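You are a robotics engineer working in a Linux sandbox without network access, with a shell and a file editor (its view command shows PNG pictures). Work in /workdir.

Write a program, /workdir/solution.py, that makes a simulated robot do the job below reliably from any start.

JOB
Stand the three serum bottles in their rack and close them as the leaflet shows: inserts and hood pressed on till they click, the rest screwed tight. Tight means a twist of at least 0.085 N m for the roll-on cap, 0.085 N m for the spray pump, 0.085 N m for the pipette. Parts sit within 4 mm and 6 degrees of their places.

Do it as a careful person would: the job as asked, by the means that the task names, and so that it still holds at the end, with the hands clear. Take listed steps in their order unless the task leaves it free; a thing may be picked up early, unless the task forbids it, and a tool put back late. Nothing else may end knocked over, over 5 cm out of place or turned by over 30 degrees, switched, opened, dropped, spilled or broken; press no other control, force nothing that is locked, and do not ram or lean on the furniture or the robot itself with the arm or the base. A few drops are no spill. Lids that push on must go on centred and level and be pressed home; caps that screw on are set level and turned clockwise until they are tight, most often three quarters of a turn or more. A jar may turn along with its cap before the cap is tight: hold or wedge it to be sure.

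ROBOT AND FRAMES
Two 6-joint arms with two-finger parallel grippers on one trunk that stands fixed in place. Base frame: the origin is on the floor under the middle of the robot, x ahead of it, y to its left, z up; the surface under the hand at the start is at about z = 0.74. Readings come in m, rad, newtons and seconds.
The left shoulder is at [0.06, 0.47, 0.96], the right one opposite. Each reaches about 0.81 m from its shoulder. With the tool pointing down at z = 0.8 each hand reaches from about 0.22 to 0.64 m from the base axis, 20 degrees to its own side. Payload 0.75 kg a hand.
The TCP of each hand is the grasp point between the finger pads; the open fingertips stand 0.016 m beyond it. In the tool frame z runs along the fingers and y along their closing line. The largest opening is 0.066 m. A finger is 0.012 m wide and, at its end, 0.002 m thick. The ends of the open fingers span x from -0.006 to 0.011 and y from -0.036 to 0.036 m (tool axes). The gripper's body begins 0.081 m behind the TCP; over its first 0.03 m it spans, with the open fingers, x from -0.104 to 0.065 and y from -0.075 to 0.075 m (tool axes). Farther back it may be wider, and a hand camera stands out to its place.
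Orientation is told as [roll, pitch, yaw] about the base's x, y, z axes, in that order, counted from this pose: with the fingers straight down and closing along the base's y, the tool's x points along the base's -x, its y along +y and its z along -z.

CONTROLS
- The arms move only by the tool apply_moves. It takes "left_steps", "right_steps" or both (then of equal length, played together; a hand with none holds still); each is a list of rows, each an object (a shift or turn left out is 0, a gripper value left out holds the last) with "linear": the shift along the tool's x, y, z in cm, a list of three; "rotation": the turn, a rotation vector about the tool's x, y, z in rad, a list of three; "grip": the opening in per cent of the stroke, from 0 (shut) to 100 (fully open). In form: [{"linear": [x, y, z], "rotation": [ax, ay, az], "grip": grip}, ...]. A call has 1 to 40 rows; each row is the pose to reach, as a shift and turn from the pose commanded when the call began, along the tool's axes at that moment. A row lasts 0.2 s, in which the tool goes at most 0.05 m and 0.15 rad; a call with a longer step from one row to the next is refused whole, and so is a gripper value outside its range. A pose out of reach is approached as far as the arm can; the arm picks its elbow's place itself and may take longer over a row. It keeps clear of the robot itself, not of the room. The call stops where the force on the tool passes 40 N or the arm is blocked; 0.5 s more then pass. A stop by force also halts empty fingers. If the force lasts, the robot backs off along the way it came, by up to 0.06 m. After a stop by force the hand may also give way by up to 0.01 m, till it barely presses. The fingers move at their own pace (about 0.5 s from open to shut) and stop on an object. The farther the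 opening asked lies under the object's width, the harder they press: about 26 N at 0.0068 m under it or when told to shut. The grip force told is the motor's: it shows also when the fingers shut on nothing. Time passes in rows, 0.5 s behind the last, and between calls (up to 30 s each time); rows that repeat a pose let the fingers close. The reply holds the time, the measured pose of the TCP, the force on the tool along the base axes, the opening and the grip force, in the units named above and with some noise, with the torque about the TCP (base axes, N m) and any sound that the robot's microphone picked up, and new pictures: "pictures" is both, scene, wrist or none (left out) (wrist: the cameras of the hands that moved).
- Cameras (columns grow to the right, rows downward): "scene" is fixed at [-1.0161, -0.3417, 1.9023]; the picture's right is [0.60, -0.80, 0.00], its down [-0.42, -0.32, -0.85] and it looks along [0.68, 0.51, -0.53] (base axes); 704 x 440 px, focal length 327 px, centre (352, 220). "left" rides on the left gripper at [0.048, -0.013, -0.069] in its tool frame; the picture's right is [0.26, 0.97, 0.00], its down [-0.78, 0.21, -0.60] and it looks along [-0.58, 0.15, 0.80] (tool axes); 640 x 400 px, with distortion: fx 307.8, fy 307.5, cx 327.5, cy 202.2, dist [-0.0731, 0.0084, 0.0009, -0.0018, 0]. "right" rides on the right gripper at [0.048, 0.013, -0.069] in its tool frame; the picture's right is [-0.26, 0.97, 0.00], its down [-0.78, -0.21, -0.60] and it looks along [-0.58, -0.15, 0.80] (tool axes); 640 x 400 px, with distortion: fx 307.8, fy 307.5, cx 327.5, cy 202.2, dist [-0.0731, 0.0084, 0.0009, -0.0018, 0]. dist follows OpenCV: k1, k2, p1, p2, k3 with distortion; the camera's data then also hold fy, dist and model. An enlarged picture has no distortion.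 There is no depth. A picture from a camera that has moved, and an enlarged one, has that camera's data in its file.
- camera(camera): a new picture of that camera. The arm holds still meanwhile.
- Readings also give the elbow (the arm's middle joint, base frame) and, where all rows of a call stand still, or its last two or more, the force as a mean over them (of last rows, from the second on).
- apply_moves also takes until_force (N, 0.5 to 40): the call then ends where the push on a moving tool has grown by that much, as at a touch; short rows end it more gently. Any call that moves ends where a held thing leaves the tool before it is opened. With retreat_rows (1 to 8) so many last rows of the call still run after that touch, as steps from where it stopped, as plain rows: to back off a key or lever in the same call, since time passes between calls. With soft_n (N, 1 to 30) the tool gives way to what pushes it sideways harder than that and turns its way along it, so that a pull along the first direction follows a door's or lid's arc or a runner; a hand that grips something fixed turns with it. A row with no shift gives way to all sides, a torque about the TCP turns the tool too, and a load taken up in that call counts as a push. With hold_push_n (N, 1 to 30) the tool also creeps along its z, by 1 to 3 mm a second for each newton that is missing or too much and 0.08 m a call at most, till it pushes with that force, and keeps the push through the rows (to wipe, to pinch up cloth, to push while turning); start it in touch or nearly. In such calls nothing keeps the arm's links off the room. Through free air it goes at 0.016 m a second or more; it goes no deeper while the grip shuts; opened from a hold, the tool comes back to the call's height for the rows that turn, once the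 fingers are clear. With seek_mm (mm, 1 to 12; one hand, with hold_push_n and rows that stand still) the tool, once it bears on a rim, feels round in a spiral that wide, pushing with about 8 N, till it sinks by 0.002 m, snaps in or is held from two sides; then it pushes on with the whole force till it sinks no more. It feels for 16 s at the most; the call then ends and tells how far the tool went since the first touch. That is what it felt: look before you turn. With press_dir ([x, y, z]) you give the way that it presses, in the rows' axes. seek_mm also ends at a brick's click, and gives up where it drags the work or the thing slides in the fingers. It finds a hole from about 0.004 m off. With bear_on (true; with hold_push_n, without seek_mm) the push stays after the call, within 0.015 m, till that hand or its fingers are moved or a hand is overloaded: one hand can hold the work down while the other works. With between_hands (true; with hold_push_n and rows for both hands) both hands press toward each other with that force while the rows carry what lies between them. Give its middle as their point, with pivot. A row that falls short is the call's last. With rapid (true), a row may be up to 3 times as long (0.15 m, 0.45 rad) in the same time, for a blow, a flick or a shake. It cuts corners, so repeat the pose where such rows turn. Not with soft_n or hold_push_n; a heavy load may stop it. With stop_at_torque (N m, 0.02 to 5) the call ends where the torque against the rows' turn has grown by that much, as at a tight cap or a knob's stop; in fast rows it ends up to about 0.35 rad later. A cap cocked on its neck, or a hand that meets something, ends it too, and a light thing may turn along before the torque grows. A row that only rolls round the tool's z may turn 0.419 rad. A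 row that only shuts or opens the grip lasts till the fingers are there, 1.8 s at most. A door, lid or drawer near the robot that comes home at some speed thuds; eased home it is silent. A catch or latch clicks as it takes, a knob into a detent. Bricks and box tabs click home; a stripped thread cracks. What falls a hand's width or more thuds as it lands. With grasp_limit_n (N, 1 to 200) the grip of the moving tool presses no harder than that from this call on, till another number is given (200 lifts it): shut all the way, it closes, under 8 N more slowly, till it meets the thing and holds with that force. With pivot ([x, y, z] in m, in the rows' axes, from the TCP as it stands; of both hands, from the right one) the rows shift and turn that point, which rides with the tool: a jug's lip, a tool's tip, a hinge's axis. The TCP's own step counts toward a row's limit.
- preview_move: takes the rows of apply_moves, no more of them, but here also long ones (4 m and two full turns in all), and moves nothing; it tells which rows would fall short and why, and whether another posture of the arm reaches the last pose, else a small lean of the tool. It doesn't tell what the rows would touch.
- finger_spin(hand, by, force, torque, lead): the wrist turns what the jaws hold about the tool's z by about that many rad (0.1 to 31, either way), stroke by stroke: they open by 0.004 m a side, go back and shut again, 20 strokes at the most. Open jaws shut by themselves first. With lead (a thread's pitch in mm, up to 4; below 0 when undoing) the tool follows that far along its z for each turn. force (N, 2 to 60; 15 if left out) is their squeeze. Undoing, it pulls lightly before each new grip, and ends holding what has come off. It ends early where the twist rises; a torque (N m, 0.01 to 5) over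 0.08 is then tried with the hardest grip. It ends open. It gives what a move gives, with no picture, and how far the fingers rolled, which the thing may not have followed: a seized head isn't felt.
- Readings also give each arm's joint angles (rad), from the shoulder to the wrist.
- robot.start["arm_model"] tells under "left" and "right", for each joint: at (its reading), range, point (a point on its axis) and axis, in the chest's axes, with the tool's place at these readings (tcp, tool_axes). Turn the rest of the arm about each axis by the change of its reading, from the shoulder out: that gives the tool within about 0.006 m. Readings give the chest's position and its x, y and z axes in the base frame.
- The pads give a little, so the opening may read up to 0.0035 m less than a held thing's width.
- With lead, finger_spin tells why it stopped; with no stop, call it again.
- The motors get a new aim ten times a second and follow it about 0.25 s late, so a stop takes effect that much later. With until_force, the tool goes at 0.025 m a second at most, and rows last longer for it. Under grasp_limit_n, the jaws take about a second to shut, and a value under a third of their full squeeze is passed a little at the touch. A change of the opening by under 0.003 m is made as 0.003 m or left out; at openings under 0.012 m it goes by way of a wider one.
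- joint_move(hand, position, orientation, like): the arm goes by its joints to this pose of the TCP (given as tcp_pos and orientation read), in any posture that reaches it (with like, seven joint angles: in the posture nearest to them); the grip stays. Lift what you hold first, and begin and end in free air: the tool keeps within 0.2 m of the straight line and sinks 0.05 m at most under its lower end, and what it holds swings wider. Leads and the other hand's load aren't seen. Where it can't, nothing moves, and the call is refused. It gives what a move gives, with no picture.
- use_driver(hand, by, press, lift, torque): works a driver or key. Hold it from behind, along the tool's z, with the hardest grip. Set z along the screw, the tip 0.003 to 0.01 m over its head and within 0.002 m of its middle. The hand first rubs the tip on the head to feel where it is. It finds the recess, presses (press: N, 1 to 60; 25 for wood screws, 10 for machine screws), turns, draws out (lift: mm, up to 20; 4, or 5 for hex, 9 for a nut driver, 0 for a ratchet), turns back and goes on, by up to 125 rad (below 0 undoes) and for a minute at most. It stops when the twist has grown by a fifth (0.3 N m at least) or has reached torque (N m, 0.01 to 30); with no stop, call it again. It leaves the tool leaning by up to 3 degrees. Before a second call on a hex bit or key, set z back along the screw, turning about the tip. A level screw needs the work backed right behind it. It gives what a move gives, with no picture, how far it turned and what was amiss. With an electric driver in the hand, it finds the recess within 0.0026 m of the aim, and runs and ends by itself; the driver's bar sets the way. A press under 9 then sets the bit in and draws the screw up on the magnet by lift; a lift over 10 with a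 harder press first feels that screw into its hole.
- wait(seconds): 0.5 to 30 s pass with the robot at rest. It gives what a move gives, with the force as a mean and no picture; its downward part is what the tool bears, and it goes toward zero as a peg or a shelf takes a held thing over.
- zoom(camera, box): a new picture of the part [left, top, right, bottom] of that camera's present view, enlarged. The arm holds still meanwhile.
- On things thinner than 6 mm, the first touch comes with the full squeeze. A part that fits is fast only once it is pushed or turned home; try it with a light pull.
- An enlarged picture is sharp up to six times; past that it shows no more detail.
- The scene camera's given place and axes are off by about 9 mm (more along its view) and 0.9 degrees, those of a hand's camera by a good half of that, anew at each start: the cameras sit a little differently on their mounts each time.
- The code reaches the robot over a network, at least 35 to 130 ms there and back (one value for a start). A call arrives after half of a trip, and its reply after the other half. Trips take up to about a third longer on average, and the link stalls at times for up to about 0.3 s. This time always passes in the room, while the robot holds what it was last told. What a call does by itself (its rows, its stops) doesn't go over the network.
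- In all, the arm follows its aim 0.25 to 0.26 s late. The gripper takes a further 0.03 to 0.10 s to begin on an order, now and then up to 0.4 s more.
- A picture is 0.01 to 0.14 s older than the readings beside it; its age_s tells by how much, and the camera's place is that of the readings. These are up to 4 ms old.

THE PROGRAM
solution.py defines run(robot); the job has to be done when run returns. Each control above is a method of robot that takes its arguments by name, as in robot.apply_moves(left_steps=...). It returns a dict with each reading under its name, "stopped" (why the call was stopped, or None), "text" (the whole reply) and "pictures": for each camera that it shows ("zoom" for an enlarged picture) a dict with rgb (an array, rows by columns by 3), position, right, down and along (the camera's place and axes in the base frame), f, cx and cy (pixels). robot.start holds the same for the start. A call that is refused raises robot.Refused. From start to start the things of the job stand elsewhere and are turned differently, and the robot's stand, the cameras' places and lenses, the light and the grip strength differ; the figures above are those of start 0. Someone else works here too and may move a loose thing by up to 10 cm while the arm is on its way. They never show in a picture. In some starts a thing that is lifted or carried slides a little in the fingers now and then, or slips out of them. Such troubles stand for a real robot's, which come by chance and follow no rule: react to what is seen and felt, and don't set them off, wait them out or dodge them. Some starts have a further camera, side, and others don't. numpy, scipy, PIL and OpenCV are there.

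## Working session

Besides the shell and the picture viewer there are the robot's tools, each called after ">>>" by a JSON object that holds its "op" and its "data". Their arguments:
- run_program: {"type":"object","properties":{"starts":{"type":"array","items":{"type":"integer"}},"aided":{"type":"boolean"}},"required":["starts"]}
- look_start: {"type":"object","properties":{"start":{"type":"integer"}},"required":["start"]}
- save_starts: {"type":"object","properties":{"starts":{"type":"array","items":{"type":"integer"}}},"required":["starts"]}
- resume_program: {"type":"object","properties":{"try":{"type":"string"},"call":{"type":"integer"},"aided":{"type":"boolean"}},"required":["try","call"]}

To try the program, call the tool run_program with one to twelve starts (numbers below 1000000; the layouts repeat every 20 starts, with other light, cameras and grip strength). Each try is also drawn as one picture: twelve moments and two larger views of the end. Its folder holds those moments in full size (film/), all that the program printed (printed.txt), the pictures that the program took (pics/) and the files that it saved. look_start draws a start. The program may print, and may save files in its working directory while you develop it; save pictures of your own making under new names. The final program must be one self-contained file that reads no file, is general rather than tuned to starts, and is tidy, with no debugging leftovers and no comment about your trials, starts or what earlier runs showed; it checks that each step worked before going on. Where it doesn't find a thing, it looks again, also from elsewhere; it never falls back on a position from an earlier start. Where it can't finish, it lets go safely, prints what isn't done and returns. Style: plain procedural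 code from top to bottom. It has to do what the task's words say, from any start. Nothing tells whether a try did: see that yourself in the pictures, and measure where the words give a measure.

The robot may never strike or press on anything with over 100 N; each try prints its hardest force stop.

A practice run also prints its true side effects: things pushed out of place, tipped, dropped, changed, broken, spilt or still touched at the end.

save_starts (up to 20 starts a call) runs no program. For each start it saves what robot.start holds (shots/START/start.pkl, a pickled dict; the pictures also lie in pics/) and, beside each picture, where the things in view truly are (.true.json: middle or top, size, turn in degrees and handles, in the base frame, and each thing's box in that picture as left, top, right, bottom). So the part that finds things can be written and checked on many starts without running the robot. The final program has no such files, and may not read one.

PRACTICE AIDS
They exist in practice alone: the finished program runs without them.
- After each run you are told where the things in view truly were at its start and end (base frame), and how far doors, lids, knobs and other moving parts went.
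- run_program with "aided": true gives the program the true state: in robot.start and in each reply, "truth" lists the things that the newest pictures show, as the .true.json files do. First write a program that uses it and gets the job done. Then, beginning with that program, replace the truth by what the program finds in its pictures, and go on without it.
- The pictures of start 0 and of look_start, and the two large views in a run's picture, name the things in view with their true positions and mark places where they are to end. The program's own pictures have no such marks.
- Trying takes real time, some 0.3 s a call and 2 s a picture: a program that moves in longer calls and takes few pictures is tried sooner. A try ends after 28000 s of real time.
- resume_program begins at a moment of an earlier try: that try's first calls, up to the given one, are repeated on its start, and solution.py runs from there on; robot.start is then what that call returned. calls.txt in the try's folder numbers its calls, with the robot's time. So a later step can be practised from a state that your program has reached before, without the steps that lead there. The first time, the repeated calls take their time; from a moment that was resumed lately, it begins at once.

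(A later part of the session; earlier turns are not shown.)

```bash
cd /workdir; cat src/a_core.py src/f_handle.py
```

```text
"""Stands three serum bottles in their rack and closes them as the leaflet shows.

The arms are first calibrated on the rack. Every thing is then found and
measured by fitting its model to the hand cameras' pictures, and every step is
checked by eye or by feel before the next one begins.
"""
from itertools import product

import cv2
import numpy as np
from scipy import ndimage
from scipy.optimize import least_squares
from scipy.spatial.transform import Rotation

MM = 0.001
UP = np.array([0.0, 0.0, 1.0])
HANDS = ('right', 'left')
SIDE = {'right': 1, 'left': -1}
TOOL_DOWN = np.diag([-1.0, 1.0, -1.0])
UPPER_ARM = np.array([0.06, 0.0, 0.3])
FOREARM = 0.3
WRIST_TO_TCP = 0.1997
STROKE = 0.066
JOINT_LOW = np.array([-3.0, -1.75, 0.3, -2.9, -1.75, -3.03])
JOINT_HIGH = np.array([3.0, 1.21, 2.9, 2.9, 2.12, 3.03])
STIFFNESS = np.array([43.0, 265.0, 227.0, 10.4, 37.0, 10.4])   # N m per rad

LINK = {}    # the robot, its latest readings and what it has heard
ARM = {}     # per hand: command, friction and calibration
WORLD = {}   # the table's height and the map of what stands on it
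THINGS = {}  # name -> pose (4 x 4) of the things that lie or stand somewhere


class Trouble(Exception):
    """A step has not gone as it should."""


# ---------------------------------------------------------------- geometry

def unit(v):
    return v / np.maximum(np.linalg.norm(v, axis=-1, keepdims=True), 1e-12)


def rot(vector):
    return cv2.Rodrigues(np.asarray(vector, float))[0]


def rotvec(matrix):
    return Rotation.from_matrix(matrix).as_rotvec()


def rot_y(a):
    c, s = np.cos(a), np.sin(a)
    return np.array([[c, 0, s], [0, 1, 0], [-s, 0, c]])


def rot_z(a):
    c, s = np.cos(a), np.sin(a)
    return np.array([[c, -s, 0], [s, c, 0], [0, 0, 1]])


def frame(turn=np.eye(3), place=(0, 0, 0)):
    pose = np.eye(4)
    pose[:3, :3], pose[:3, 3] = turn, place
    return pose


def inverse(pose):
    return frame(pose[:3, :3].T, -pose[:3, :3].T @ pose[:3, 3])


def carry(pose, points):
    return np.asarray(points) @ pose[:3, :3].T + pose[:3, 3]


def shifted(pose, shift):
    return frame(pose[:3, :3], pose[:3, 3] + shift)


def nudged(pose, step):
    """The pose after a shift and a turn about its own origin, both in the outer axes."""
    return frame(rot(step[3:]) @ pose[:3, :3], pose[:3, 3] + step[:3])


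def gap(goal, pose):
    """The step that takes pose to goal."""
    return np.r_[goal[:3, 3] - pose[:3, 3], rotvec(goal[:3, :3] @ pose[:3, :3].T)]


def angle(a, b):
    return np.arctan2(np.linalg.norm(np.cross(a, b)), np.dot(a, b))


def heading(vector):
    return np.arctan2(vector[1], vector[0])


def turn_onto(a, b):
    """The least turn that takes direction a to direction b."""
    return rot(unit(np.cross(a, b)) * angle(a, b))


# -------------------------------------------------------------- kinematics

def chain(hand, q):
    """The elbow, the wrist and the tool's pose at these joint angles."""
    waist = rot_z(q[0])
    fore = waist @ rot_y(q[1] + q[2])
    turn = fore @ rot_z(q[3]) @ rot_y(q[4]) @ rot_z(q[5])
    elbow = ARM[hand]['shoulder'] + waist @ rot_y(q[1]) @ UPPER_ARM
    wrist = elbow + fore[:, 2] * FOREARM
    return elbow, wrist, frame(turn, wrist + turn[:, 2] * WRIST_TO_TCP)


def forward(hand, q):
    return chain(hand, q)[2]


def jacobian(hand, q):
    elbow, wrist, tool = chain(hand, q)
    side = rot_z(q[0])[:, 1]
    fore = rot_z(q[0]) @ rot_y(q[1] + q[2]) @ rot_z(q[3])
    axes = np.array([UP, side, side, fore[:, 2], fore[:, 1], tool[:3, 2]])
    points = np.array([ARM[hand]['shoulder']] * 2 + [elbow] + [wrist] * 3)
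    return np.vstack([np.cross(axes, tool[:3, 3] - points).T, axes.T])


def postures(hand, pose):
    """Both wrist postures that give this tool pose, whatever the joints' ranges."""
    w = pose[:3, 3] - pose[:3, 2] * WRIST_TO_TCP - ARM[hand]['shoulder']
    upper, offset = np.linalg.norm(UPPER_ARM), np.arctan2(UPPER_ARM[0], UPPER_ARM[2])
    cosine = (w @ w - upper ** 2 - FOREARM ** 2) / (2 * upper * FOREARM)
    if abs(cosine) > 1:
        return []
    bend = np.arccos(cosine)
    lean = (np.arctan2(np.hypot(w[0], w[1]), w[2]) - offset
            - np.arctan2(FOREARM * np.sin(bend), upper + FOREARM * np.cos(bend)))
    m = (rot_z(heading(w)) @ rot_y(lean + bend + offset)).T @ pose[:3, :3]
    return [np.array([heading(w), lean, bend + offset, np.arctan2(s * m[1, 2], s * m[0, 2]),
                      s * np.arccos(np.clip(m[2, 2], -1, 1)), np.arctan2(s * m[2, 1], -s * m[2, 0])])
            for s in (1, -1)]


def in_range(q):
    return bool(np.all(q > JOINT_LOW) and np.all(q < JOINT_HIGH))


def solve(hand, pose, like):
    """The joint readings, nearest to like, at which the tool truly has this pose."""
    options = [q - ARM[hand]['offset'] for q in postures(hand, pose)]
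    return min(options, key=lambda q: np.abs(q - like).sum()) if options else None


def true_tool(hand, q=None):
    return forward(hand, (ARM[hand]['q'] if q is None else q) + ARM[hand]['offset'])


def true_camera(hand, q=None):
    return true_tool(hand, q) @ ARM[hand]['mount']


def drawn_mount(hand):
    """The hand camera's pose in the tool frame, as the robot's data sheet gives it."""
    s = SIDE[hand]
    u, _, v = np.linalg.svd([[-0.256 * s, -0.7758, -0.5767], [0.9667, -0.2054 * s, -0.1527 * s],
                             [0.0, -0.5966, 0.8025]])
    return frame(u @ v, (0.048, 0.0128 * s, -0.0695))


# ---------------------------------------------------------------- the robot

def take_readings(reply):
    LINK['reply'] = reply
    for hand in HANDS:
        arm, s = ARM[hand], SIDE[hand]
        q = np.array(reply[hand + '_joint angles'])[[0, 1, 3, 4, 5, 6]] * [s, 1, 1, s, 1, s]
        turn = Rotation.from_euler('xyz', reply[hand + '_orientation']).as_matrix() @ TOOL_DOWN
        weights = np.array([1, 1, 1, 0.2, 0.2, 0.2]) / 0.0001
        jac = jacobian(hand, q) * weights[:, None]
        miss = gap(frame(turn, reply[hand + '_tcp_pos']), forward(hand, q)) * weights
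        arm['q'] = q + np.linalg.solve(jac.T @ jac + np.eye(6) / 0.001 ** 2, jac.T @ miss)
        arm['width'] = reply[hand + '_grip_width']
        arm['force'] = np.array(reply.get(hand + '_mean force', reply[hand + '_ft_force']))  # debug


def call(name, **arguments):
    try:
        reply = getattr(LINK['robot'], name)(**arguments)
    except LINK['robot'].Refused as refusal:
        raise Trouble('the robot refused %s: %s' % (name, refusal))
    if 'right_tcp_pos' in reply:
        take_readings(reply)
    LINK['heard'] += ' ' + str(reply.get('heard') or '')
    return reply


def connect(robot):
    for store in (LINK, ARM, WORLD, THINGS):
        store.clear()
    LINK.update(robot=robot, heard='')
    WORLD.update(table=0.74, ends=(-0.6, 0.6), placed=[], screwed=set(), last_seen={}, chance=np.random.default_rng(1),
                 heights=np.full(MAP_SIZE[::-1], 0.24, np.float32),
                 empty=np.zeros((len(MAP_LEVELS), *MAP_SIZE[::-1]), np.uint8))
    for hand in HANDS:
        shoulder = np.add(robot.start['chest position'], robot.start['arm_model'][hand]['point'][1])
        ARM[hand] = dict(shoulder=shoulder, offset=np.zeros(6), mount=drawn_mount(hand), command=None,
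                         sag=np.array([0, -12, -8, 0, 0, 0]) * 0.001,
                         drag=np.array([3, 13, 7, 2.5, 2.5, 3]) * 0.001,
                         doubt=np.tile(np.diag([0.006, 0.002]) ** 2, (6, 1, 1)),
                         finger_margin=0.1, held=None)
    take_readings(robot.start)


def anchor(hand):
    """Makes the arm's command known again, by ordering the pose that it stands in."""
    arm, s = ARM[hand], SIDE[hand]
    q = arm['q'] + arm['sag']
    pose = forward(hand, q)
    like = np.insert(q * [s, 1, 1, s, 1, s], 2, 0)
    call('joint_move', hand=hand, position=pose[:3, 3].tolist(), like=like.tolist(),
         orientation=Rotation.from_matrix(pose[:3, :3] @ TOOL_DOWN).as_euler('xyz').tolist())
    arm['command'] = q


def play(hand, commands, opening=None, **options):
    """Sends joint commands as rows, and returns the last reply."""
    arm, short = ARM[hand], []
    for a, b in zip([arm['command']] + commands, commands):
        step = gap(forward(hand, b), forward(hand, a))
        count = 1 + int(max(np.linalg.norm(step[:3]) / 0.042, np.linalg.norm(step[3:]) / 0.135))
        short += [a + (b - a) * k / count for k in range(1, count + 1)]
    for first in range(0, len(short), 40):
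        batch = short[first:first + 40]
        back = inverse(forward(hand, arm['command']))
        steps = [back @ forward(hand, q) for q in batch]
        rows = [{'linear': (s[:3, 3] * 100).tolist(), 'rotation': rotvec(s[:3, :3]).tolist()} for s in steps]
        if opening is not None:
            rows[0]['grip'] = float(np.clip(opening / STROKE * 100, 0, 100))
        reply = call('apply_moves', **{hand + '_steps': rows}, **options)
        arm['command'] = arm['q'].copy() if reply['stopped'] else batch[-1]
        if arm['held'] and arm['width'] < arm['held_width'] - 5 * MM:
            name, arm['held'] = arm['held'], None
            WORLD['last_seen'][name] = true_tool(hand)[:2, 3]
            raise Trouble('the %s has slipped out of the fingers' % name)
        if reply['stopped']:
            note('stopped', reply['stopped'])
            break
        if 'out of reach' in reply['text']:
            anchor(hand)
            raise Trouble('the %s arm could not go where it was sent' % hand)
    return reply


def learn_friction(hand, goal, way, moved):
    """Updates how far each joint sags and trails, from where it has come to rest."""
    arm = ARM[hand]
    for j in range(6):
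        doubt = arm['doubt'][j]
        doubt[0, 0] += (0.02 * np.abs(moved[1:5]).max()) ** 2 + 0.0007 ** 2
        if abs(way[j]) > 0.9:
            h = np.array([1, way[j]])
            gain = doubt @ h / (h @ doubt @ h + 0.003 ** 2)
            miss = np.clip(goal[j] - arm['q'][j], -0.02, 0.02)
            arm['sag'][j] = np.clip(arm['sag'][j] + gain[0] * miss, -0.045, 0.03)
            arm['drag'][j] = np.clip(arm['drag'][j] + gain[1] * miss, 0.001, 0.025)
            arm['doubt'][j] = doubt - np.outer(gain, h @ doubt)


def follow(hand, path, push=None, aside=0, **options):
    """Moves along joint readings, leading each joint by its sag and its friction.

    With push the tool is in touch, and the joints are led further to bear down with that force.
    aside is a further force, as a vector.
    """
    arm = ARM[hand]
    begin, way, commands = arm['q'], np.zeros(6), []
    lead = arm['sag'] + (aside - UP * (push or 0)) @ jacobian(hand, begin)[:3] / STIFFNESS
    for before, q in zip([begin] + list(path), path):
        way = np.clip(way + (q - before) / 0.0015, -1, 1)
        commands.append(q + lead + arm['drag'] * way)
    reply = play(hand, commands + [commands[-1], path[-1] + lead], **options)
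    if push is None and not reply['stopped']:
        learn_friction(hand, path[-1], way, path[-1] - begin)
    return reply


def joint_path(hand, start, goal, pace=1.0):
    """A straight way in the joints that begins and ends gently."""
    count = 1
    while True:
        shares = (1 - np.cos(np.linspace(0, np.pi, count + 1))) / 2
        path = [start + (goal - start) * u for u in shares]
        poses = [forward(hand, q) for q in path]
        steps = np.array([gap(b, a) for a, b in zip(poses, poses[1:])])
        excess = max(np.linalg.norm(steps[:, :3], axis=1).max() / 0.03,
                     np.linalg.norm(steps[:, 3:], axis=1).max() / 0.11) / pace
        if excess <= 1:
            return path[1:]
        count = max(count + 1, int(count * excess))


def line_path(hand, start, goal, step=0.008):
    """A straight way of the tool from these joint readings to a true pose, or None."""
    pose = true_tool(hand, start)
    whole = gap(goal, pose)
    count = int(max(np.linalg.norm(whole[:3]) / step, np.linalg.norm(whole[3:]) / 0.06)) + 1
    path = [start]
    for k in range(1, count + 1):
        q = solve(hand, nudged(pose, whole * k / count), path[-1])
        if q is None or np.abs(q - path[-1]).max() > 0.3:
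            return None
        path.append(q)
    return path[1:]


def set_fingers(hand, opening, **options):
    return play(hand, [ARM[hand]['command']] * 3, opening, **options)


# ------------------------------------------------------------ fine movement

def slide(hand, goal, step=0.008, **options):
    """Moves the tool in a straight line to a true pose."""
    path = line_path(hand, ARM[hand]['q'], goal, step)
    if path is None:
        raise Trouble('the %s arm cannot reach there in a straight line' % hand)
    stopped = follow(hand, path, **options)['stopped']
    if stopped:
        raise Trouble('the %s arm was stopped: %s' % (hand, stopped))


def settle(hand, goal, point=(0, 0, 0), within=0.6 * MM, tries=10):
    """Edges the tool to a true pose, until this point of it is as near as asked."""
    for attempt in range(tries):
        tool = true_tool(hand)
        miss = np.linalg.norm((carry(goal, point) - carry(tool, point)) * [1, 1, 0.4])
        if max(miss, 0.04 * np.linalg.norm(gap(goal, tool)[3:])) < within * (1 + attempt / tries):
            return
        slide(hand, goal)


def lower(hand, goal, most):
    """Lets the tool straight down to a true pose, or till it bears with this force; gives the height left."""
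    push = 0
    while True:
        left = true_tool(hand)[2, 3] - goal[2, 3]
        if left < 0.7 * MM or push > most:
            return left
        slide(hand, shifted(goal, UP * max(left - 0.004, -MM)), push=push)
        push = push + 1.5 if true_tool(hand)[2, 3] - goal[2, 3] > left - 0.7 * MM else max(push - 1.5, 0)


def relax(hand):
    """Stops pushing."""
    follow(hand, [ARM[hand]['q']], push=0)


# ------------------------------------------------------------ taking hold

# How each thing is held (mm): the height of the grasp on its axis, how far the fingertips reach past
# that point, and the thing's width there.
HOLDS = {'lemon': (49, 14, 32), 'rose': (49, 14, 32), 'turmeric': (49, 14, 32), 'roller': (13.5, 6, 17.3),
         'wiper': (11, 3.2, 17.7), 'cap': (21, 11, 25), 'pump': (56, 8, 25.1), 'hood': (17, 11, 23.2),
         'pipette': (57.5, 8, 24.9), 'neck': (65, 5, 18.6)}
FINGERTIP = (0.003, 0, 0.016)
FINGER_ROOM = 0.006
PAD_DEPTH = 0.007
APPROACH = 0.045


def grasp(name, tilt, roll=None, lower=0):
    """The tool's pose in a thing's frame, tilted from its axis with the camera's side toward its top.

    With roll the grasp is shallow enough to take the thing lying, with the hand rolled so far about it.
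    lower moves the grasp toward the thing's foot.
    """
    height, past, width = np.array(HOLDS[name]) * MM
    past = min(past, PAD_DEPTH / max(abs(np.sin(tilt)), 0.1))
    if roll is not None:
        spare = width / 2 - 1.6 * MM - (width / 2 + FINGER_ROOM + FINGER[-1, 3]) * np.sin(roll)
        past = min(past, (spare / np.cos(roll) - 5.4 * MM * abs(np.cos(tilt))) / abs(np.sin(tilt)))
    turn = rot_y(tilt) @ TOOL_DOWN
    return frame(turn, UP * (height - lower) - turn @ [3 * MM, 0, 0.016 - past]) if past > 2.2 * MM else None


def grasps(name, pose, steepest=180):
    """The grasps that suit a thing which rests in this pose, each with a mark against an unusual one."""
    if is_lying(pose):
        tilts = (45, 50, 55, 60, 65, 72, 80, 90, 100, 107, 114, 121, 128, 135)
        kinds = [(0, 0), (0, 0.018), (0, 0.036)] if name in BOTTLES else [(0, 0), (0.15, 0), (0.3, 0)]
    else:
        tilts, kinds = (0, 9, 17, 24, 31, 38, 45, 52, 58, 65) if pose[2, 2] > 0 else (122, 135), [(None, 0)]
    found = [(2 * (roll or 0) + 30 * lower + 0.25 * (abs(tilt) == steepest), grasp(name, np.radians(tilt), roll, lower))
             for roll, lower in kinds for tilt in sorted({s * t for t in tilts for s in (1, -1) if t <= steepest})]
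    return [(mark, hold) for mark, hold in found if hold is not None]


def opening_for(name):
    return HOLDS[name][2] * MM + 2 * FINGER_ROOM


def backed_off(pose, distance):
    return shifted(pose, -pose[:3, 2] * distance)


def strain(hand, q):
    """How awkward a posture is."""
    tool = true_tool(hand, q)
    return (angle(tool[:3, 2], -UP) + 0.3 * abs(q[3]) + 0.15 * abs(q[5])
            + 2 * max(0.9 - q[2], 0) + 2 * max(0.55 - q[4], 0) + 25 * overhang(tool))


def best_stance(hand, name, pose, hold, maps, lift):
    """The best way to hold a thing at this pose, so that the hand can leave backward and upward.

    Gives its strain and the thing's pose, spun about its axis to suit; or infinity and None.
    """
    spins = np.arange(0, 2 * np.pi, np.pi / 2 if name in BOTTLES else np.pi / 12)
    level = 0
    if is_lying(pose):
        pose = pose @ frame(rot_z(heading(-pose[2])))
        level = max(resting(name, pose[:3, :3], 0, 0)[2, 3] - pose[2, 3], 0)
        spins = np.add.outer((0, np.pi), (0,) if name in BOTTLES else (0, 0.15, -0.15, 0.3, -0.3)).ravel()
    fingers, found = finger_points(opening_for(name)), []
    sight = np.linspace(ARM[hand]['mount'][:3, 3], [(0.022, y, -0.012) for y in (-0.008, 0.008)], 10).reshape(-1, 3)
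    for spin in spins:
        spun = pose @ frame(rot_z(spin))
        q = reach(hand, spun @ hold, 0.06) if (spun @ hold)[2, 2] < -0.35 else None
        if q is not None:
            found.append((strain(hand, q) + abs((spun @ hold)[2, 1]), spun))
    best = (np.inf, None)
    for cost, spun in sorted(found, key=lambda option: option[0]):
        tool = shifted(spun @ hold, UP * level)
        ways = [tool, backed_off(tool, 0.02), backed_off(tool, APPROACH), shifted(tool, UP * lift)]
        if cost < best[0] and all(reach(hand, way, 0.03) is not None for way in ways[2:]):
            rooms = [headroom(ways, heights, fingers).min() for heights in maps]
            cost += 0.4 * (rooms[1] < 0) + 2 * (headroom([tool], maps[0], sight, sight)[0] < -0.006)
            if rooms[0] > 0 and cost < best[0]:
                best = (cost, spun)
    return best


def maps_without(*names):
    """The obstacles but for these things, with the least margin and with a generous one."""
    return obstacles(names, 0.003), obstacles(names, 0.009)


def held_in(pictures):
    """The shape and the pose of what the hand held as it took each of these pictures."""
    return [(SHAPES[arm['held']], true_tool(picture['hand'], picture['q']) @ arm['grip'])
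            for picture in pictures for arm in [ARM[picture['hand']]] if arm['held']]


def squared(name, grip):
    """The grip as flat pads leave it: the thing midway between them, and parallel to them."""
    centre, axis = UP * HOLDS[name][0] * MM, unit(grip[:3, 2] * [1, 0, 1])
    turn = np.c_[np.cross([0, 1, 0], axis), [0, 1, 0], axis]
    return frame(turn, carry(grip, centre) * [1, 0, 1] - turn @ centre)


def measure_held(hand, picture):
    """Measures how the held thing sits in the fingers, where it may have slid or tipped."""
    arm, back = ARM[hand], inverse(true_tool(hand))
    name = arm['held']
    shape, centre = SHAPES[name], UP * HOLDS[name][0] * MM
    near = enlarge(picture, middle_of(name, true_tool(hand) @ arm['grip']), (shape['height'] - shape['glass']) / 2 + 0.01)
    screens = [(other, back @ place) for other, place in others()]
    down = -back[:3, 2] * [1, 0, 1]
    slides = [down * along * MM for along in (7, 14, 21, -7)] + [np.cross(down, [0, aside * MM, 0]) for aside in (7, -7)]
    trials = [(near, (), 0, 0, 0.92)] + [(near, (4, 2), 0, tip, 0.92) for tip in (0, 0.2, -0.2)] + [
        (picture, (7, 4, 2), slid, tip, 0.77) for tip in (0, 0.25, -0.25, 0.5, -0.5) for slid in [0] + slides]
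    best = (None, 0.42)
    for view, bold, slid, tip, enough in trials:
        if best[1] > enough:
            break
        grip = shifted(squared(name, arm['grip']), slid) @ frame(rot_y(tip), centre - rot_y(tip) @ centre)
        for seen, rounds in ((view, bold), (near, ())):
            grip, share = fit_pose([(seen, arm['mount'])], lambda eye: shape_edges(shape, eye), grip,
                                   [0.004, 0.0004, 0.004, 0.008, 0.12, 0.008], centre,
                                   bold=rounds, close=(1.4, 0.8, 0.5, 0.35), slack=0, screens=screens)
        change = gap(grip @ frame(place=centre), arm['grip'] @ frame(place=centre))
        merit = share - 4 * np.linalg.norm(change[:3]) - 0.35 * np.linalg.norm(change[3:])
        if merit > best[1] + 0.02:
            best = (grip, merit)
    note('held', name, arm['width'] * 1000, best[1], best[0] is not None and gap(best[0] @ frame(place=centre), arm['grip'] @ frame(place=centre))[[0, 1, 2, 4]] * 1000)
    if best[0] is None:
        raise Trouble('the %s cannot be made out in the fingers' % name)
    arm['grip'] = best[0]


def lift_for(name, pose):
    """How far a thing in this pose has to rise to be free."""
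    if not over_home(name, middle_of(name, pose)):
        return 0.03
    return max(home(name)[2, 3] + ENTRIES[name][0] * MM + HOVER - pose[2, 3], 0.01)


def pick(hand, name, hold):
    """Takes a resting thing with this grasp, and lifts it."""
    arm, shape = ARM[hand], SHAPES[name]
    take_turn(hand)
    _, pose = best_stance(hand, name, THINGS[name], hold, maps_without(name), 0.03)
    if pose is None:
        raise Trouble('the %s cannot be reached' % name)
    set_fingers(hand, opening_for(name))
    travel(hand, reach(hand, backed_off(pose @ hold, APPROACH)))
    for distance in (0.024, 0.004):
        picture = look(hand)
        pose, share = fit_pose([(picture, camera_of(picture))], lambda eye: shape_edges(shape, eye), pose,
                               resting_spread(name, pose) / 2, shape['middle'], bold=(3,), screens=others(name))
        note('approach', name, share, pose)
        if share < 0.45:
            raise Trouble('the %s is no longer where it was' % name)
        slide(hand, backed_off(pose @ hold, distance))
    settle(hand, pose @ hold, within=0.9 * MM)
    set_fingers(hand, 0, grasp_limit_n=200)
    if abs(arm['width'] + MM - HOLDS[name][2] * MM) > 3 * MM:
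        set_fingers(hand, opening_for(name))
        raise Trouble('the fingers missed the %s' % name)
    forget(name)
    arm.update(held=name, held_width=arm['width'], grip=squared(name, inverse(true_tool(hand)) @ pose),
               hold=hold, upright=name in BOTTLES or pose[2, 2] > 0.7 and name not in ('pump', 'pipette'))
    slide(hand, shifted(pose @ hold, UP * lift_for(name, pose)))
    measure_held(hand, look(hand))


def let_go(hand):
    """Opens the fingers and draws them back."""
    arm = ARM[hand]
    name, arm['held'] = arm['held'], None
    tool = true_tool(hand)
    relax(hand)
    set_fingers(hand, opening_for(name))
    slide(hand, backed_off(tool, APPROACH))
```

```bash
cd /workdir; cat src/g_steps.py
```

```text
# ------------------------------------------------------- where things belong

ORDER = ('rose', 'lemon', 'turmeric', 'roller', 'wiper', 'cap', 'pump', 'hood', 'pipette')
BOTTLE_OF = {'roller': 'lemon', 'cap': 'lemon', 'pump': 'rose', 'hood': 'rose', 'wiper': 'turmeric',
             'pipette': 'turmeric', **{name: name for name in BOTTLES}}
# Each part's height on its bottle when it is home, and how much higher it lies while it is loose (mm).
HOMES = {'roller': (64, 1.5), 'wiper': (63, 1.5), 'cap': (58, 6), 'pump': (12, 6), 'hood': (75.9, 1.5),
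         'pipette': (12, 6), **{name: (0, 0) for name in BOTTLES}}
# How far above its home each thing is where it may catch on a rim, and last where it is safely in (mm).
ENTRIES = {'roller': (8, 5.5), 'wiper': (9, 6.5), 'cap': (29, 22, 9.5), 'pump': (60, 14.5, 9.5),
           'hood': (21.6, 6.8, 4.3), 'pipette': (64, 17.3, 9.5), **{name: (19, 14) for name in BOTTLES}}
HOVER = 0.014
SEARCH = [rot_z(a) @ [-r * MM, 0, 0] for r, count in ((0.3, 2), (1.1, 6), (0.3, 2), (2.1, 6))
          for a in np.radians([0, 60, -60, 180, 120, -120][:count])]


def home(name):
    """The pose in which a thing is to end."""
    if name in BOTTLES:
        return THINGS['rack'] @ frame(place=(POCKET_X[name], 0, POCKET_FLOOR))
    return frame(THINGS['rack'][:3, :3], carry(THINGS[BOTTLE_OF[name]], UP * HOMES[name][0] * MM))


def stack(name):
    """The things that stand in the same pocket as this one is to, from the bottle up."""
    return [other for other in WORLD['placed'] if BOTTLE_OF[other] == BOTTLE_OF[name]]


def is_due(name):
    """Whether the pocket or the bottle is there that is to take a thing."""
    return BOTTLE_OF.get(name) in WORLD['placed'] + [name]


def over_home(name, place):
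    """Whether this place lies over the pocket or the bottle that is ready to take a thing."""
    return is_due(name) and np.linalg.norm(place[:2] - home(name)[:2, 3]) < 0.02


def move_things(names, pose):
    """Gives the first of these things a new pose, and lets the others go along."""
    change = pose @ np.linalg.inv(THINGS[names[0]])
    for name in names:
        THINGS[name] = change @ THINGS[name]


def move_rack(pose):
    """Gives the rack a new pose, with each bottle in the middle of its pocket."""
    THINGS['rack'] = pose
    for name in BOTTLES:
        if name in WORLD['placed']:
            move_things(stack(name), home(name))


def stack_edges(names, eye):
    """The edges of things that sit on one another, in the frame of the first."""
    shapes = [(SHAPES[name], inverse(THINGS[name]) @ THINGS[names[0]]) for name in names]
    edges = []
    for shape, back in shapes:
        points, runs = shape_edges(shape, carry(back, eye))
        points, runs = carry(inverse(back), points), runs @ back[:3, :3]
        for other, into in shapes:
            if into is not back:
                shows = ~hidden_by(other, carry(into, eye), carry(into, points))
                points, runs = points[shows], runs[shows]
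        edges.append((points, runs))
    return np.vstack([points for points, _ in edges]), np.vstack([runs for _, runs in edges])


def levelled(pose):
    return frame(rot_z(heading(pose[:3, 0])), np.r_[pose[:2, 3], WORLD['table']])


def rack_shift(pose):
    """How far this pose puts the pockets from where they are known to be."""
    pockets = np.outer(list(POCKET_X.values()), [1, 0, 0])
    return np.linalg.norm((carry(pose, pockets) - carry(WORLD['rack'], pockets))[:, :2], axis=1).max()


def fit_rack(pictures, pose, spread, bold=()):
    """Refines a pose of the rack, with all that stands in it; gives it and the share of edges met."""
    move_rack(pose)
    return fit_pose([(picture, camera_of(picture)) for picture in pictures], rack_edges, pose,
                    [spread, spread, 0.0008, 0, 0, 5 * spread], UP * RACK_HEIGHT, bold=bold,
                    screens=others('rack') + held_in(pictures))


def refit_rack(picture):
    """Measures the rack as this picture shows it; tells whether it did show, and near its known place."""
    pose, share = fit_rack([picture], WORLD['rack'], 0.0015)
    pushed, better = fit_rack([picture], WORLD['rack'], 0.01, (14, 7, 3))
    note('rack', share, gap(pose, WORLD['rack'])[[0, 1, 2, 5]] * 1000, better, rack_shift(pushed) * 1000)
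    if better > max(share + 0.08, 0.55) and rack_shift(pushed) < 3 * MM:
        pose, share = pushed, better
    if share > 0.5:
        move_rack(pose)
    return share > max(0.5, better - 0.2)


def refit_stack(picture, names):
    """Measures the rack, and then a bottle in it with these parts; tells whether either showed."""
    seen = refit_rack(picture)
    if names:
        top = max(carry(THINGS[name], UP * SHAPES[name]['height'])[2] for name in names) - THINGS[names[0]][2, 3]
        centre = UP * (top - 0.012)
        near = enlarge(picture, carry(THINGS[names[0]], centre), 0.028)
        pose, share = fit_pose([(near, camera_of(near))], lambda eye: stack_edges(names, eye), THINGS[names[0]],
                               [0.0015, 0.0015, 0.0007, 0, 0, 0.02], centre, bold=(3,), close=(1.4, 1, 0.7, 0.5),
                               slack=0, screens=others(*names) + held_in([near]))
        note('stack', share, (pose[:3, 3] - home(names[0])[:3, 3]) * 1000)
        if share > 0.55 and np.linalg.norm(pose[:3, 3] - home(names[0])[:3, 3]) < 0.004:
            move_things(stack(names[0]), pose)
            seen = True
    return seen


def locate_rack(hand):
    """Measures the rack anew from several sides, wherever it may have been pushed; tells whether it had been."""
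    take_turn(hand)
    for distances in ((0.22, 0.3), (0.33, 0.45)):
        pictures = pictures_of(hand, WORLD['rack'][:3, 3], distances, 4)
        spotted = [levelled(pose) for pose, share in map(spot_rack, pictures) if share > 0.4]
        pose, share = max((fit_rack(pictures, start, 0.005, bold) for start in [WORLD['rack']] + spotted
                           for bold in ((), (6, 3))), key=lambda found: found[1])
        note('anchor', hand, share, gap(pose, WORLD['rack'])[[0, 1, 2, 5]] * 1000, len(spotted), truth('rack'))
        moved = rack_shift(pose) > 1.5 * MM
        if share > 0.5:
            WORLD['rack'] = levelled(pose)
        move_rack(WORLD['rack'])
        if share > 0.5:
            return moved
    raise Trouble('the rack was not found')


# ----------------------------------------------------------------- planning

def ranked(options):
    return sorted((option for option in options if option[0] < np.inf), key=lambda option: option[0])


def stance_at_home(hand, name, hold, maps):
    return best_stance(hand, name, home(name), hold, maps, ENTRIES[name][0] * MM + HOVER)


def finishes_for(name, pose):
    """The hands and grasps that suit a thing resting like this and can put it home, with their strain."""
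    maps = maps_without(name, *stack(name))
    return ranked((mark + stance_at_home(hand, name, hold, maps)[0], hand, hold)
                  for hand in HANDS for mark, hold in grasps(name, pose, 65 if is_lying(pose) else 45))


def carriers_for(name, steepest=180):
    """The hands and grasps that can lift a thing where it is, with their strain."""
    maps = maps_without(name)
    return ranked((mark + best_stance(hand, name, THINGS[name], hold, maps, 0.03)[0], hand, hold)
                  for hand in HANDS for mark, hold in grasps(name, THINGS[name], steepest))


def best_plan(name, pose, finishes, maps):
    """The least strain with which a thing can go from this pose to its home, the hand and the grasp."""
    best = (np.inf, None, None)
    for cost, hand, hold in finishes:
        if cost < best[0]:
            cost += best_stance(hand, name, pose, hold, maps, 0.03)[0]
            best = min(best, (cost, hand, hold), key=lambda plan: plan[0])
    return best


def room_on_table(heights):
    """How far each cell of a height map lies from the nearest thing, or from the table's edge."""
    return cv2.distanceTransform(((heights == 0) & (WORLD['top'] > 0)).astype(np.uint8), cv2.DIST_L2, 3) * MAP_STEP


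def best_relay(name, carriers, upright):
    """The best free place and turn in which to put a thing down, so that it can be taken anew from there.

    carriers lists the (strain, hand, grasp) with which it can be brought. Gives the whole strain, the
    hand, the grasp and the pose.
    """
    chance, maps = WORLD['chance'], maps_without(name)
    room = room_on_table(maps[0][0])
    places = MAP_CELLS[(room > 0.025) & (np.abs(MAP_CELLS[..., 1] + 0.1) < 0.45)]
    turn = np.eye(3) if upright else LYING
    finishes = finishes_for(name, frame(turn))[:6] if is_due(name) else []
    best = (np.inf, None, None, None)
    for place in chance.permutation(places)[:400]:
        pose = resting(name, rot_z(chance.uniform(0, 2 * np.pi)) @ turn, *place)
        spare = room[cells_of(carry(pose, SOLIDS[name][::7]))].min()
        if spare < 0.015:
            continue
        from_rack = -depth_in(SHAPES['rack'], carry(inverse(THINGS['rack']), np.r_[place, WORLD['table'] + 0.01]))
        cost = min(best_plan(name, pose, finishes, maps)[0], 8) + 20 * max(0.045 - spare, 0) + 20 * max(0.07 - from_rack, 0)
        for effort, hand, hold in carriers:
            if cost + effort / 2 < best[0]:
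                whole = cost + (effort + best_stance(hand, name, pose, hold, maps, 0.03)[0]) / 2
                best = min(best, (whole, hand, hold, pose), key=lambda option: option[0])
    return best


def shove_costs(name, shifts):
    """How badly a thing would lie after each of these growing shifts: in a tight spot, or far from the arms."""
    heights, points = obstacles((name,), 0)[0], carry(THINGS[name], SOLIDS[name][::5])
    cells = cells_of(points + shifts[..., None, :])
    rubs = np.mean(room_on_table(cv2.erode(heights, disc(0.003)))[cells] == 0, axis=-1)
    far = np.min([np.linalg.norm((middle_of(name) + shifts - arm['shoulder'])[..., :2], axis=-1) for arm in ARM.values()], axis=0)
    costs = 20 * np.maximum(0.035 - room_on_table(heights)[cells].min(axis=-1), 0) + 8 * np.maximum(far - 0.52, 0)
    return np.where(np.maximum.accumulate(rubs, axis=-1) > rubs[..., :1] + 0.01, np.inf, costs)


def plan_shove(name):
    """A hand, the pose in which its shut fingers stand just behind a thing, and the shift that gets the thing clear."""
    fingers, around, with_it = finger_points(0), obstacles((name,)), obstacles()
    ways = np.array([rot_z(a)[:, 0] for a in np.radians(np.arange(0, 360, 10))])
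    lengths, options = np.arange(0, 0.15, 0.01), []
    for way, costs in zip(ways, shove_costs(name, ways[:, None] * lengths[:, None])):
        costs = np.where(lengths > 0.025, costs + 2 * lengths + WORLD['chance'].uniform(0, 0.15), np.inf)
        for hand, lean, spin in product(HANDS, (0, 0.3, 0.55, 0.75, 0.9), np.radians([0, 45, -45, 90, -90])):
            turn = rot_z(heading(middle_of(name) - ARM[hand]['shoulder'])) @ rot_y(-lean) @ rot_z(spin) @ TOOL_DOWN
            tool = frame(turn, np.r_[middle_of(name)[:2], WORLD['table'] + 0.007] - turn @ FINGERTIP)
            starts = [shifted(tool, -way * back) for back in np.arange(0.012, 0.085, 0.004)]
            start = starts[np.argmax(headroom(starts, with_it, fingers) > 0)]
            down = [shifted(start, UP * height) for height in (0, 0.02, 0.04)]
            if all(reach(hand, pose, 0.03) is not None for pose in down) and headroom(down, with_it, fingers).min() > 0:
                along = [shifted(start, way * (length + 0.006)) for length in lengths]
                free = (headroom(along, around, fingers) > 0) & [reach(hand, pose, 0.03) is not None for pose in along]
                whole = np.where(np.minimum.accumulate(free), costs, np.inf) + 0.15 * strain(hand, reach(hand, start))
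                options.append((whole.min(), hand, start, way * lengths[whole.argmin()]))
    if not ranked(options):
        raise Trouble('the %s can neither be taken nor pushed clear' % name)
    return ranked(options)[0][1:]


# ------------------------------------------------------- fetching and placing

def way_down(hand, wish):
    """A resting pose for the held thing and the tool's pose there: as wished if the grip allows it, else at a free place.

    Where the thing has slid in the fingers, the nearest of the usual grasps stands in for the true one.
    """
    arm = ARM[hand]
    name, held, maps = arm['held'], inverse(arm['grip']), maps_without()
    choices = [(wish, wish[:3, :3], 0.3)] if wish is not None else []
    for place, turn, slack in choices + [(None, np.eye(3), 0.15)] * bool(arm['upright']) + [(None, LYING, np.pi)]:
        usual = sorted((hold for _, hold in grasps(name, frame(turn))), key=lambda hold: angle(hold[:3, 2], held[:3, 2]))
        for hold in [held, backed_off(held, 0.005)] + usual[:4]:
            if angle(hold[:3, 2], held[:3, 2]) < slack:
                free = best_relay(name, [(0, hand, hold)], turn[2, 2] > 0.7)[3] if place is None else place
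                pose = None if free is None else best_stance(hand, name, free, hold, maps, 0.03)[1]
                if pose is not None:
                    return pose, pose @ hold
    raise Trouble('the %s cannot be put down as it is held' % name)


def lay_down(hand, wish=None):
    """Lowers the held thing till it or the fingers touch the table, and lets go of it."""
    arm = ARM[hand]
    name, (pose, tool) = arm['held'], way_down(hand, wish)
    aim = tool @ arm['grip']

    def tool_at(height):
        goal = aim @ inverse(arm['grip'])
        return shifted(goal, UP * (WORLD['table'] + height - carry(goal, hand_points(hand))[:, 2].min()))

    travel(hand, reach(hand, tool_at(0.03)))
    try:
        measure_held(hand, look(hand))
    except Trouble:
        if not arm['held']:
            raise
    slide(hand, tool_at(0.008))
    lower(hand, tool_at(-0.003), 1)
    THINGS[name] = resting(name, pose[:3, :3], *middle_of(name, true_tool(hand) @ arm['grip'])[:2])
    let_go(hand)


def relay(name, upright, limit=np.inf):
    """Puts a thing down where it is easier to take, if the strain stays under the limit; tells whether it did."""
    whole, hand, hold, place = best_relay(name, carriers_for(name, 65 if upright else 180)[:8], upright)
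    note('relay', name, whole, hand, place)
    if whole < limit:
        pick(hand, name, hold)
        lay_down(hand, place)
    return whole < limit


def clear_beside(name):
    """Takes away a loose thing that keeps the fingers from this one; tells whether it did."""
    for other in neighbours(name):
        pose = THINGS.pop(other)
        helps = carriers_for(name)
        THINGS[other] = pose
        if helps and relay(other, pose[2, 2] > 0.7):
            return True
    return False


def shove(name):
    """Slides a thing with the shut fingers to where it is easier to take."""
    hand, start, shift = plan_shove(name)
    note('shove', name, hand, start, shift * 1000, np.degrees(angle(start[:3, 2], -UP)), truth(name))
    take_turn(hand)
    set_fingers(hand, 0)
    travel(hand, reach(hand, shifted(start, UP * 0.04)))
    slide(hand, start)
    THINGS[name] = shifted(THINGS[name], shift)
    slide(hand, shifted(start, shift + unit(shift) * 0.006), step=0.004)
    slide(hand, shifted(start, shift))
    slide(hand, shifted(start, shift + UP * 0.04))
    set_fingers(hand, STROKE)


def fetch(name):
    """Takes a thing so that it can go to its home, putting it down on the way if need be; gives the hand.

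    A fallen bottle is first stood up. One whose sides no hand can face is moved by its round neck.
    What cannot be taken at all is freed of its neighbours or pushed into the open.
    """
    for relays in range(6):
        if 'neck' in THINGS:
            forget('neck')
        if 'neck' in WORLD['last_seen']:
            WORLD['last_seen'][name] = WORLD['last_seen'].pop('neck')
        if locate(name):
            for other in neighbours(name):   # it may have knocked against them
                locate(other)
        pose = THINGS[name]
        if name in BOTTLES and is_lying(pose) and relay(name, True):
            continue
        cost, hand, hold = best_plan(name, pose, finishes_for(name, pose), maps_without(name))
        note('direct', name, cost, hand, hold is not None and np.degrees(np.arctan2(-hold[0, 2], -hold[2, 2])))
        awkward = cost > (2.6 if is_lying(pose) else 1.7) + 1.3 * relays
        if awkward and relay(name, pose[2, 2] > 0.7, cost - 0.4):
            continue
        if hand is not None:
            pick(hand, name, hold)
            return hand
        if name in BOTTLES and not is_lying(pose):
            THINGS['neck'] = THINGS.pop(name)
            if relay('neck', True):
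                continue
            THINGS[name] = THINGS.pop('neck')
        if not clear_beside(name):
            shove(name)
    raise Trouble('the %s cannot be taken in a way that suits' % name)


def make_way():
    """Moves aside the parts that could no longer be taken once the bottles stand in the rack."""
    for count, name in enumerate(ORDER):
        if name in THINGS and count:
            now = dict(THINGS)
            for earlier in ORDER[:count]:
                THINGS[earlier] = home(earlier)
            later = carriers_for(name)
            THINGS.clear()
            THINGS.update(now)
            if not later and carriers_for(name):
                locate(name)
                relay(name, THINGS[name][2, 2] > 0.7)


def set_on(hand):
    """Lets the held thing into its place, feeling about where it catches on a rim, and lets go of it."""
    arm = ARM[hand]
    name = arm['held']
    *entries, inside = np.array(ENTRIES[name]) * MM

    def tool_at(height, offset=0):
        return shifted(home(name) @ spin, UP * height + offset) @ inverse(arm['grip'])

    def measure():
        picture = look(hand)
        measure_held(hand, picture)
        change = arm['hold'] @ arm['grip']
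        centre = UP * HOLDS[name][0] * MM
        if np.linalg.norm(carry(change, centre) - centre) > 8 * MM or angle(change[:3, 2], UP) > 0.33:
            raise Trouble('the %s has slid too far in the fingers' % name)
        return refit_stack(picture, stack(name))

    for confirmed in (False, True):
        _, pose = stance_at_home(hand, name, inverse(arm['grip']), maps_without(*stack(name)))
        if pose is None:
            raise Trouble('the %s cannot be put in its place as it is held' % name)
        spin = inverse(home(name)) @ pose
        travel(hand, reach(hand, tool_at(entries[0] + HOVER)))
        if measure() or confirmed:
            break
        locate_rack(hand)
    LINK['heard'] = ''
    for entry, end in zip(entries, [height + 0.005 for height in entries[1:]] + [0]):
        for offset in SEARCH:
            slide(hand, tool_at(entry + 0.005, offset))
            measure()
            settle(hand, tool_at(entry + 0.002, offset), carry(arm['grip'], UP * (entries[0] - entry)))
            left = end + lower(hand, tool_at(end, offset), 2)
            note('left', name, entry * 1000, offset[:2] * 1000, left * 1000, truth(name), truth(BOTTLE_OF[name]))
            if inside / 2 < left < inside and not end and name in BOTTLES:
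                measure_held(hand, look(hand))
                left = (true_tool(hand) @ arm['grip'])[2, 3] - home(name)[2, 3]
            if left < max(end + 0.002, inside):
                break
        else:
            slide(hand, tool_at(entries[0] + HOVER))
            raise Trouble('the %s does not go into its place' % name)
    THINGS[name] = shifted(home(name), UP * left)
    WORLD['placed'].append(name)
    let_go(hand)


def check_seat(hand, name):
    """Measures from two sides how a thing sits in its place, and gives its height above its home.

    One that is not in, and has not been made fast, counts as loose again.
    """
    shape, loose = SHAPES[name], HOMES[name][1] * MM
    sunk = 0.03 if name in BOTTLES else BOTTLE['height'] - HOMES[name][0] * MM
    target = carry(THINGS[name], UP * (shape['height'] - 0.012))
    heights, best = [], (THINGS[name], 0)
    for q in [None] + most_varied(hand, viewpoints(hand, target, (0.13, 0.2), 0.015, 0.9), 4,
                                  lambda q: unit(true_camera(hand, q)[:3, 3] - target)):
        if q is not None:
            travel(hand, q)
        picture = look(hand)
        refit_rack(picture)
        near = enlarge(picture, target, 0.034)
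        starts = [shifted(home(name), UP * height) for height in {0, loose, ENTRIES[name][-2] * MM, ENTRIES[name][-1] * MM}]
        pose, share = max((fit_pose([(near, camera_of(near))], lambda eye: shape_edges(shape, eye), start,
                                    [0.0015, 0.0015, 0.003, 0.03, 0.03, 0.03 * (name in BOTTLES)], shape['middle'],
                                    bold=(3,), close=(1.8, 1.2, 0.8, 0.5), screens=others(name)) for start in starts),
                          key=lambda found: found[1])
        miss, tilt = middle_of(name, pose) - middle_of(name, home(name)), angle(pose[:3, 2], UP)
        match = colour_match(name, pose, picture, sunk) or 0
        note('seat', name, share, match, miss * 1000, np.degrees(tilt), truth(name))
        if share > 0.65 and match > 0.6:
            best = max(best, (pose, share), key=lambda found: found[1])
            if np.hypot(*miss[:2]) < 3.3 * MM and -3.5 * MM < miss[2] < loose + 3 * MM and tilt < 0.09:
                heights.append(miss[2])
        if len(heights) == 2:
            THINGS[name] = shifted(home(name), UP * np.clip(np.mean(heights), 0, loose))
            return np.mean(heights)
    if not locate_rack(hand) and name not in WORLD['screwed'] and 'snap' not in LINK['heard']:
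        WORLD['placed'].remove(name)
        THINGS[name] = best[0]
    raise Trouble('the %s does not sit in its place' % name)
```

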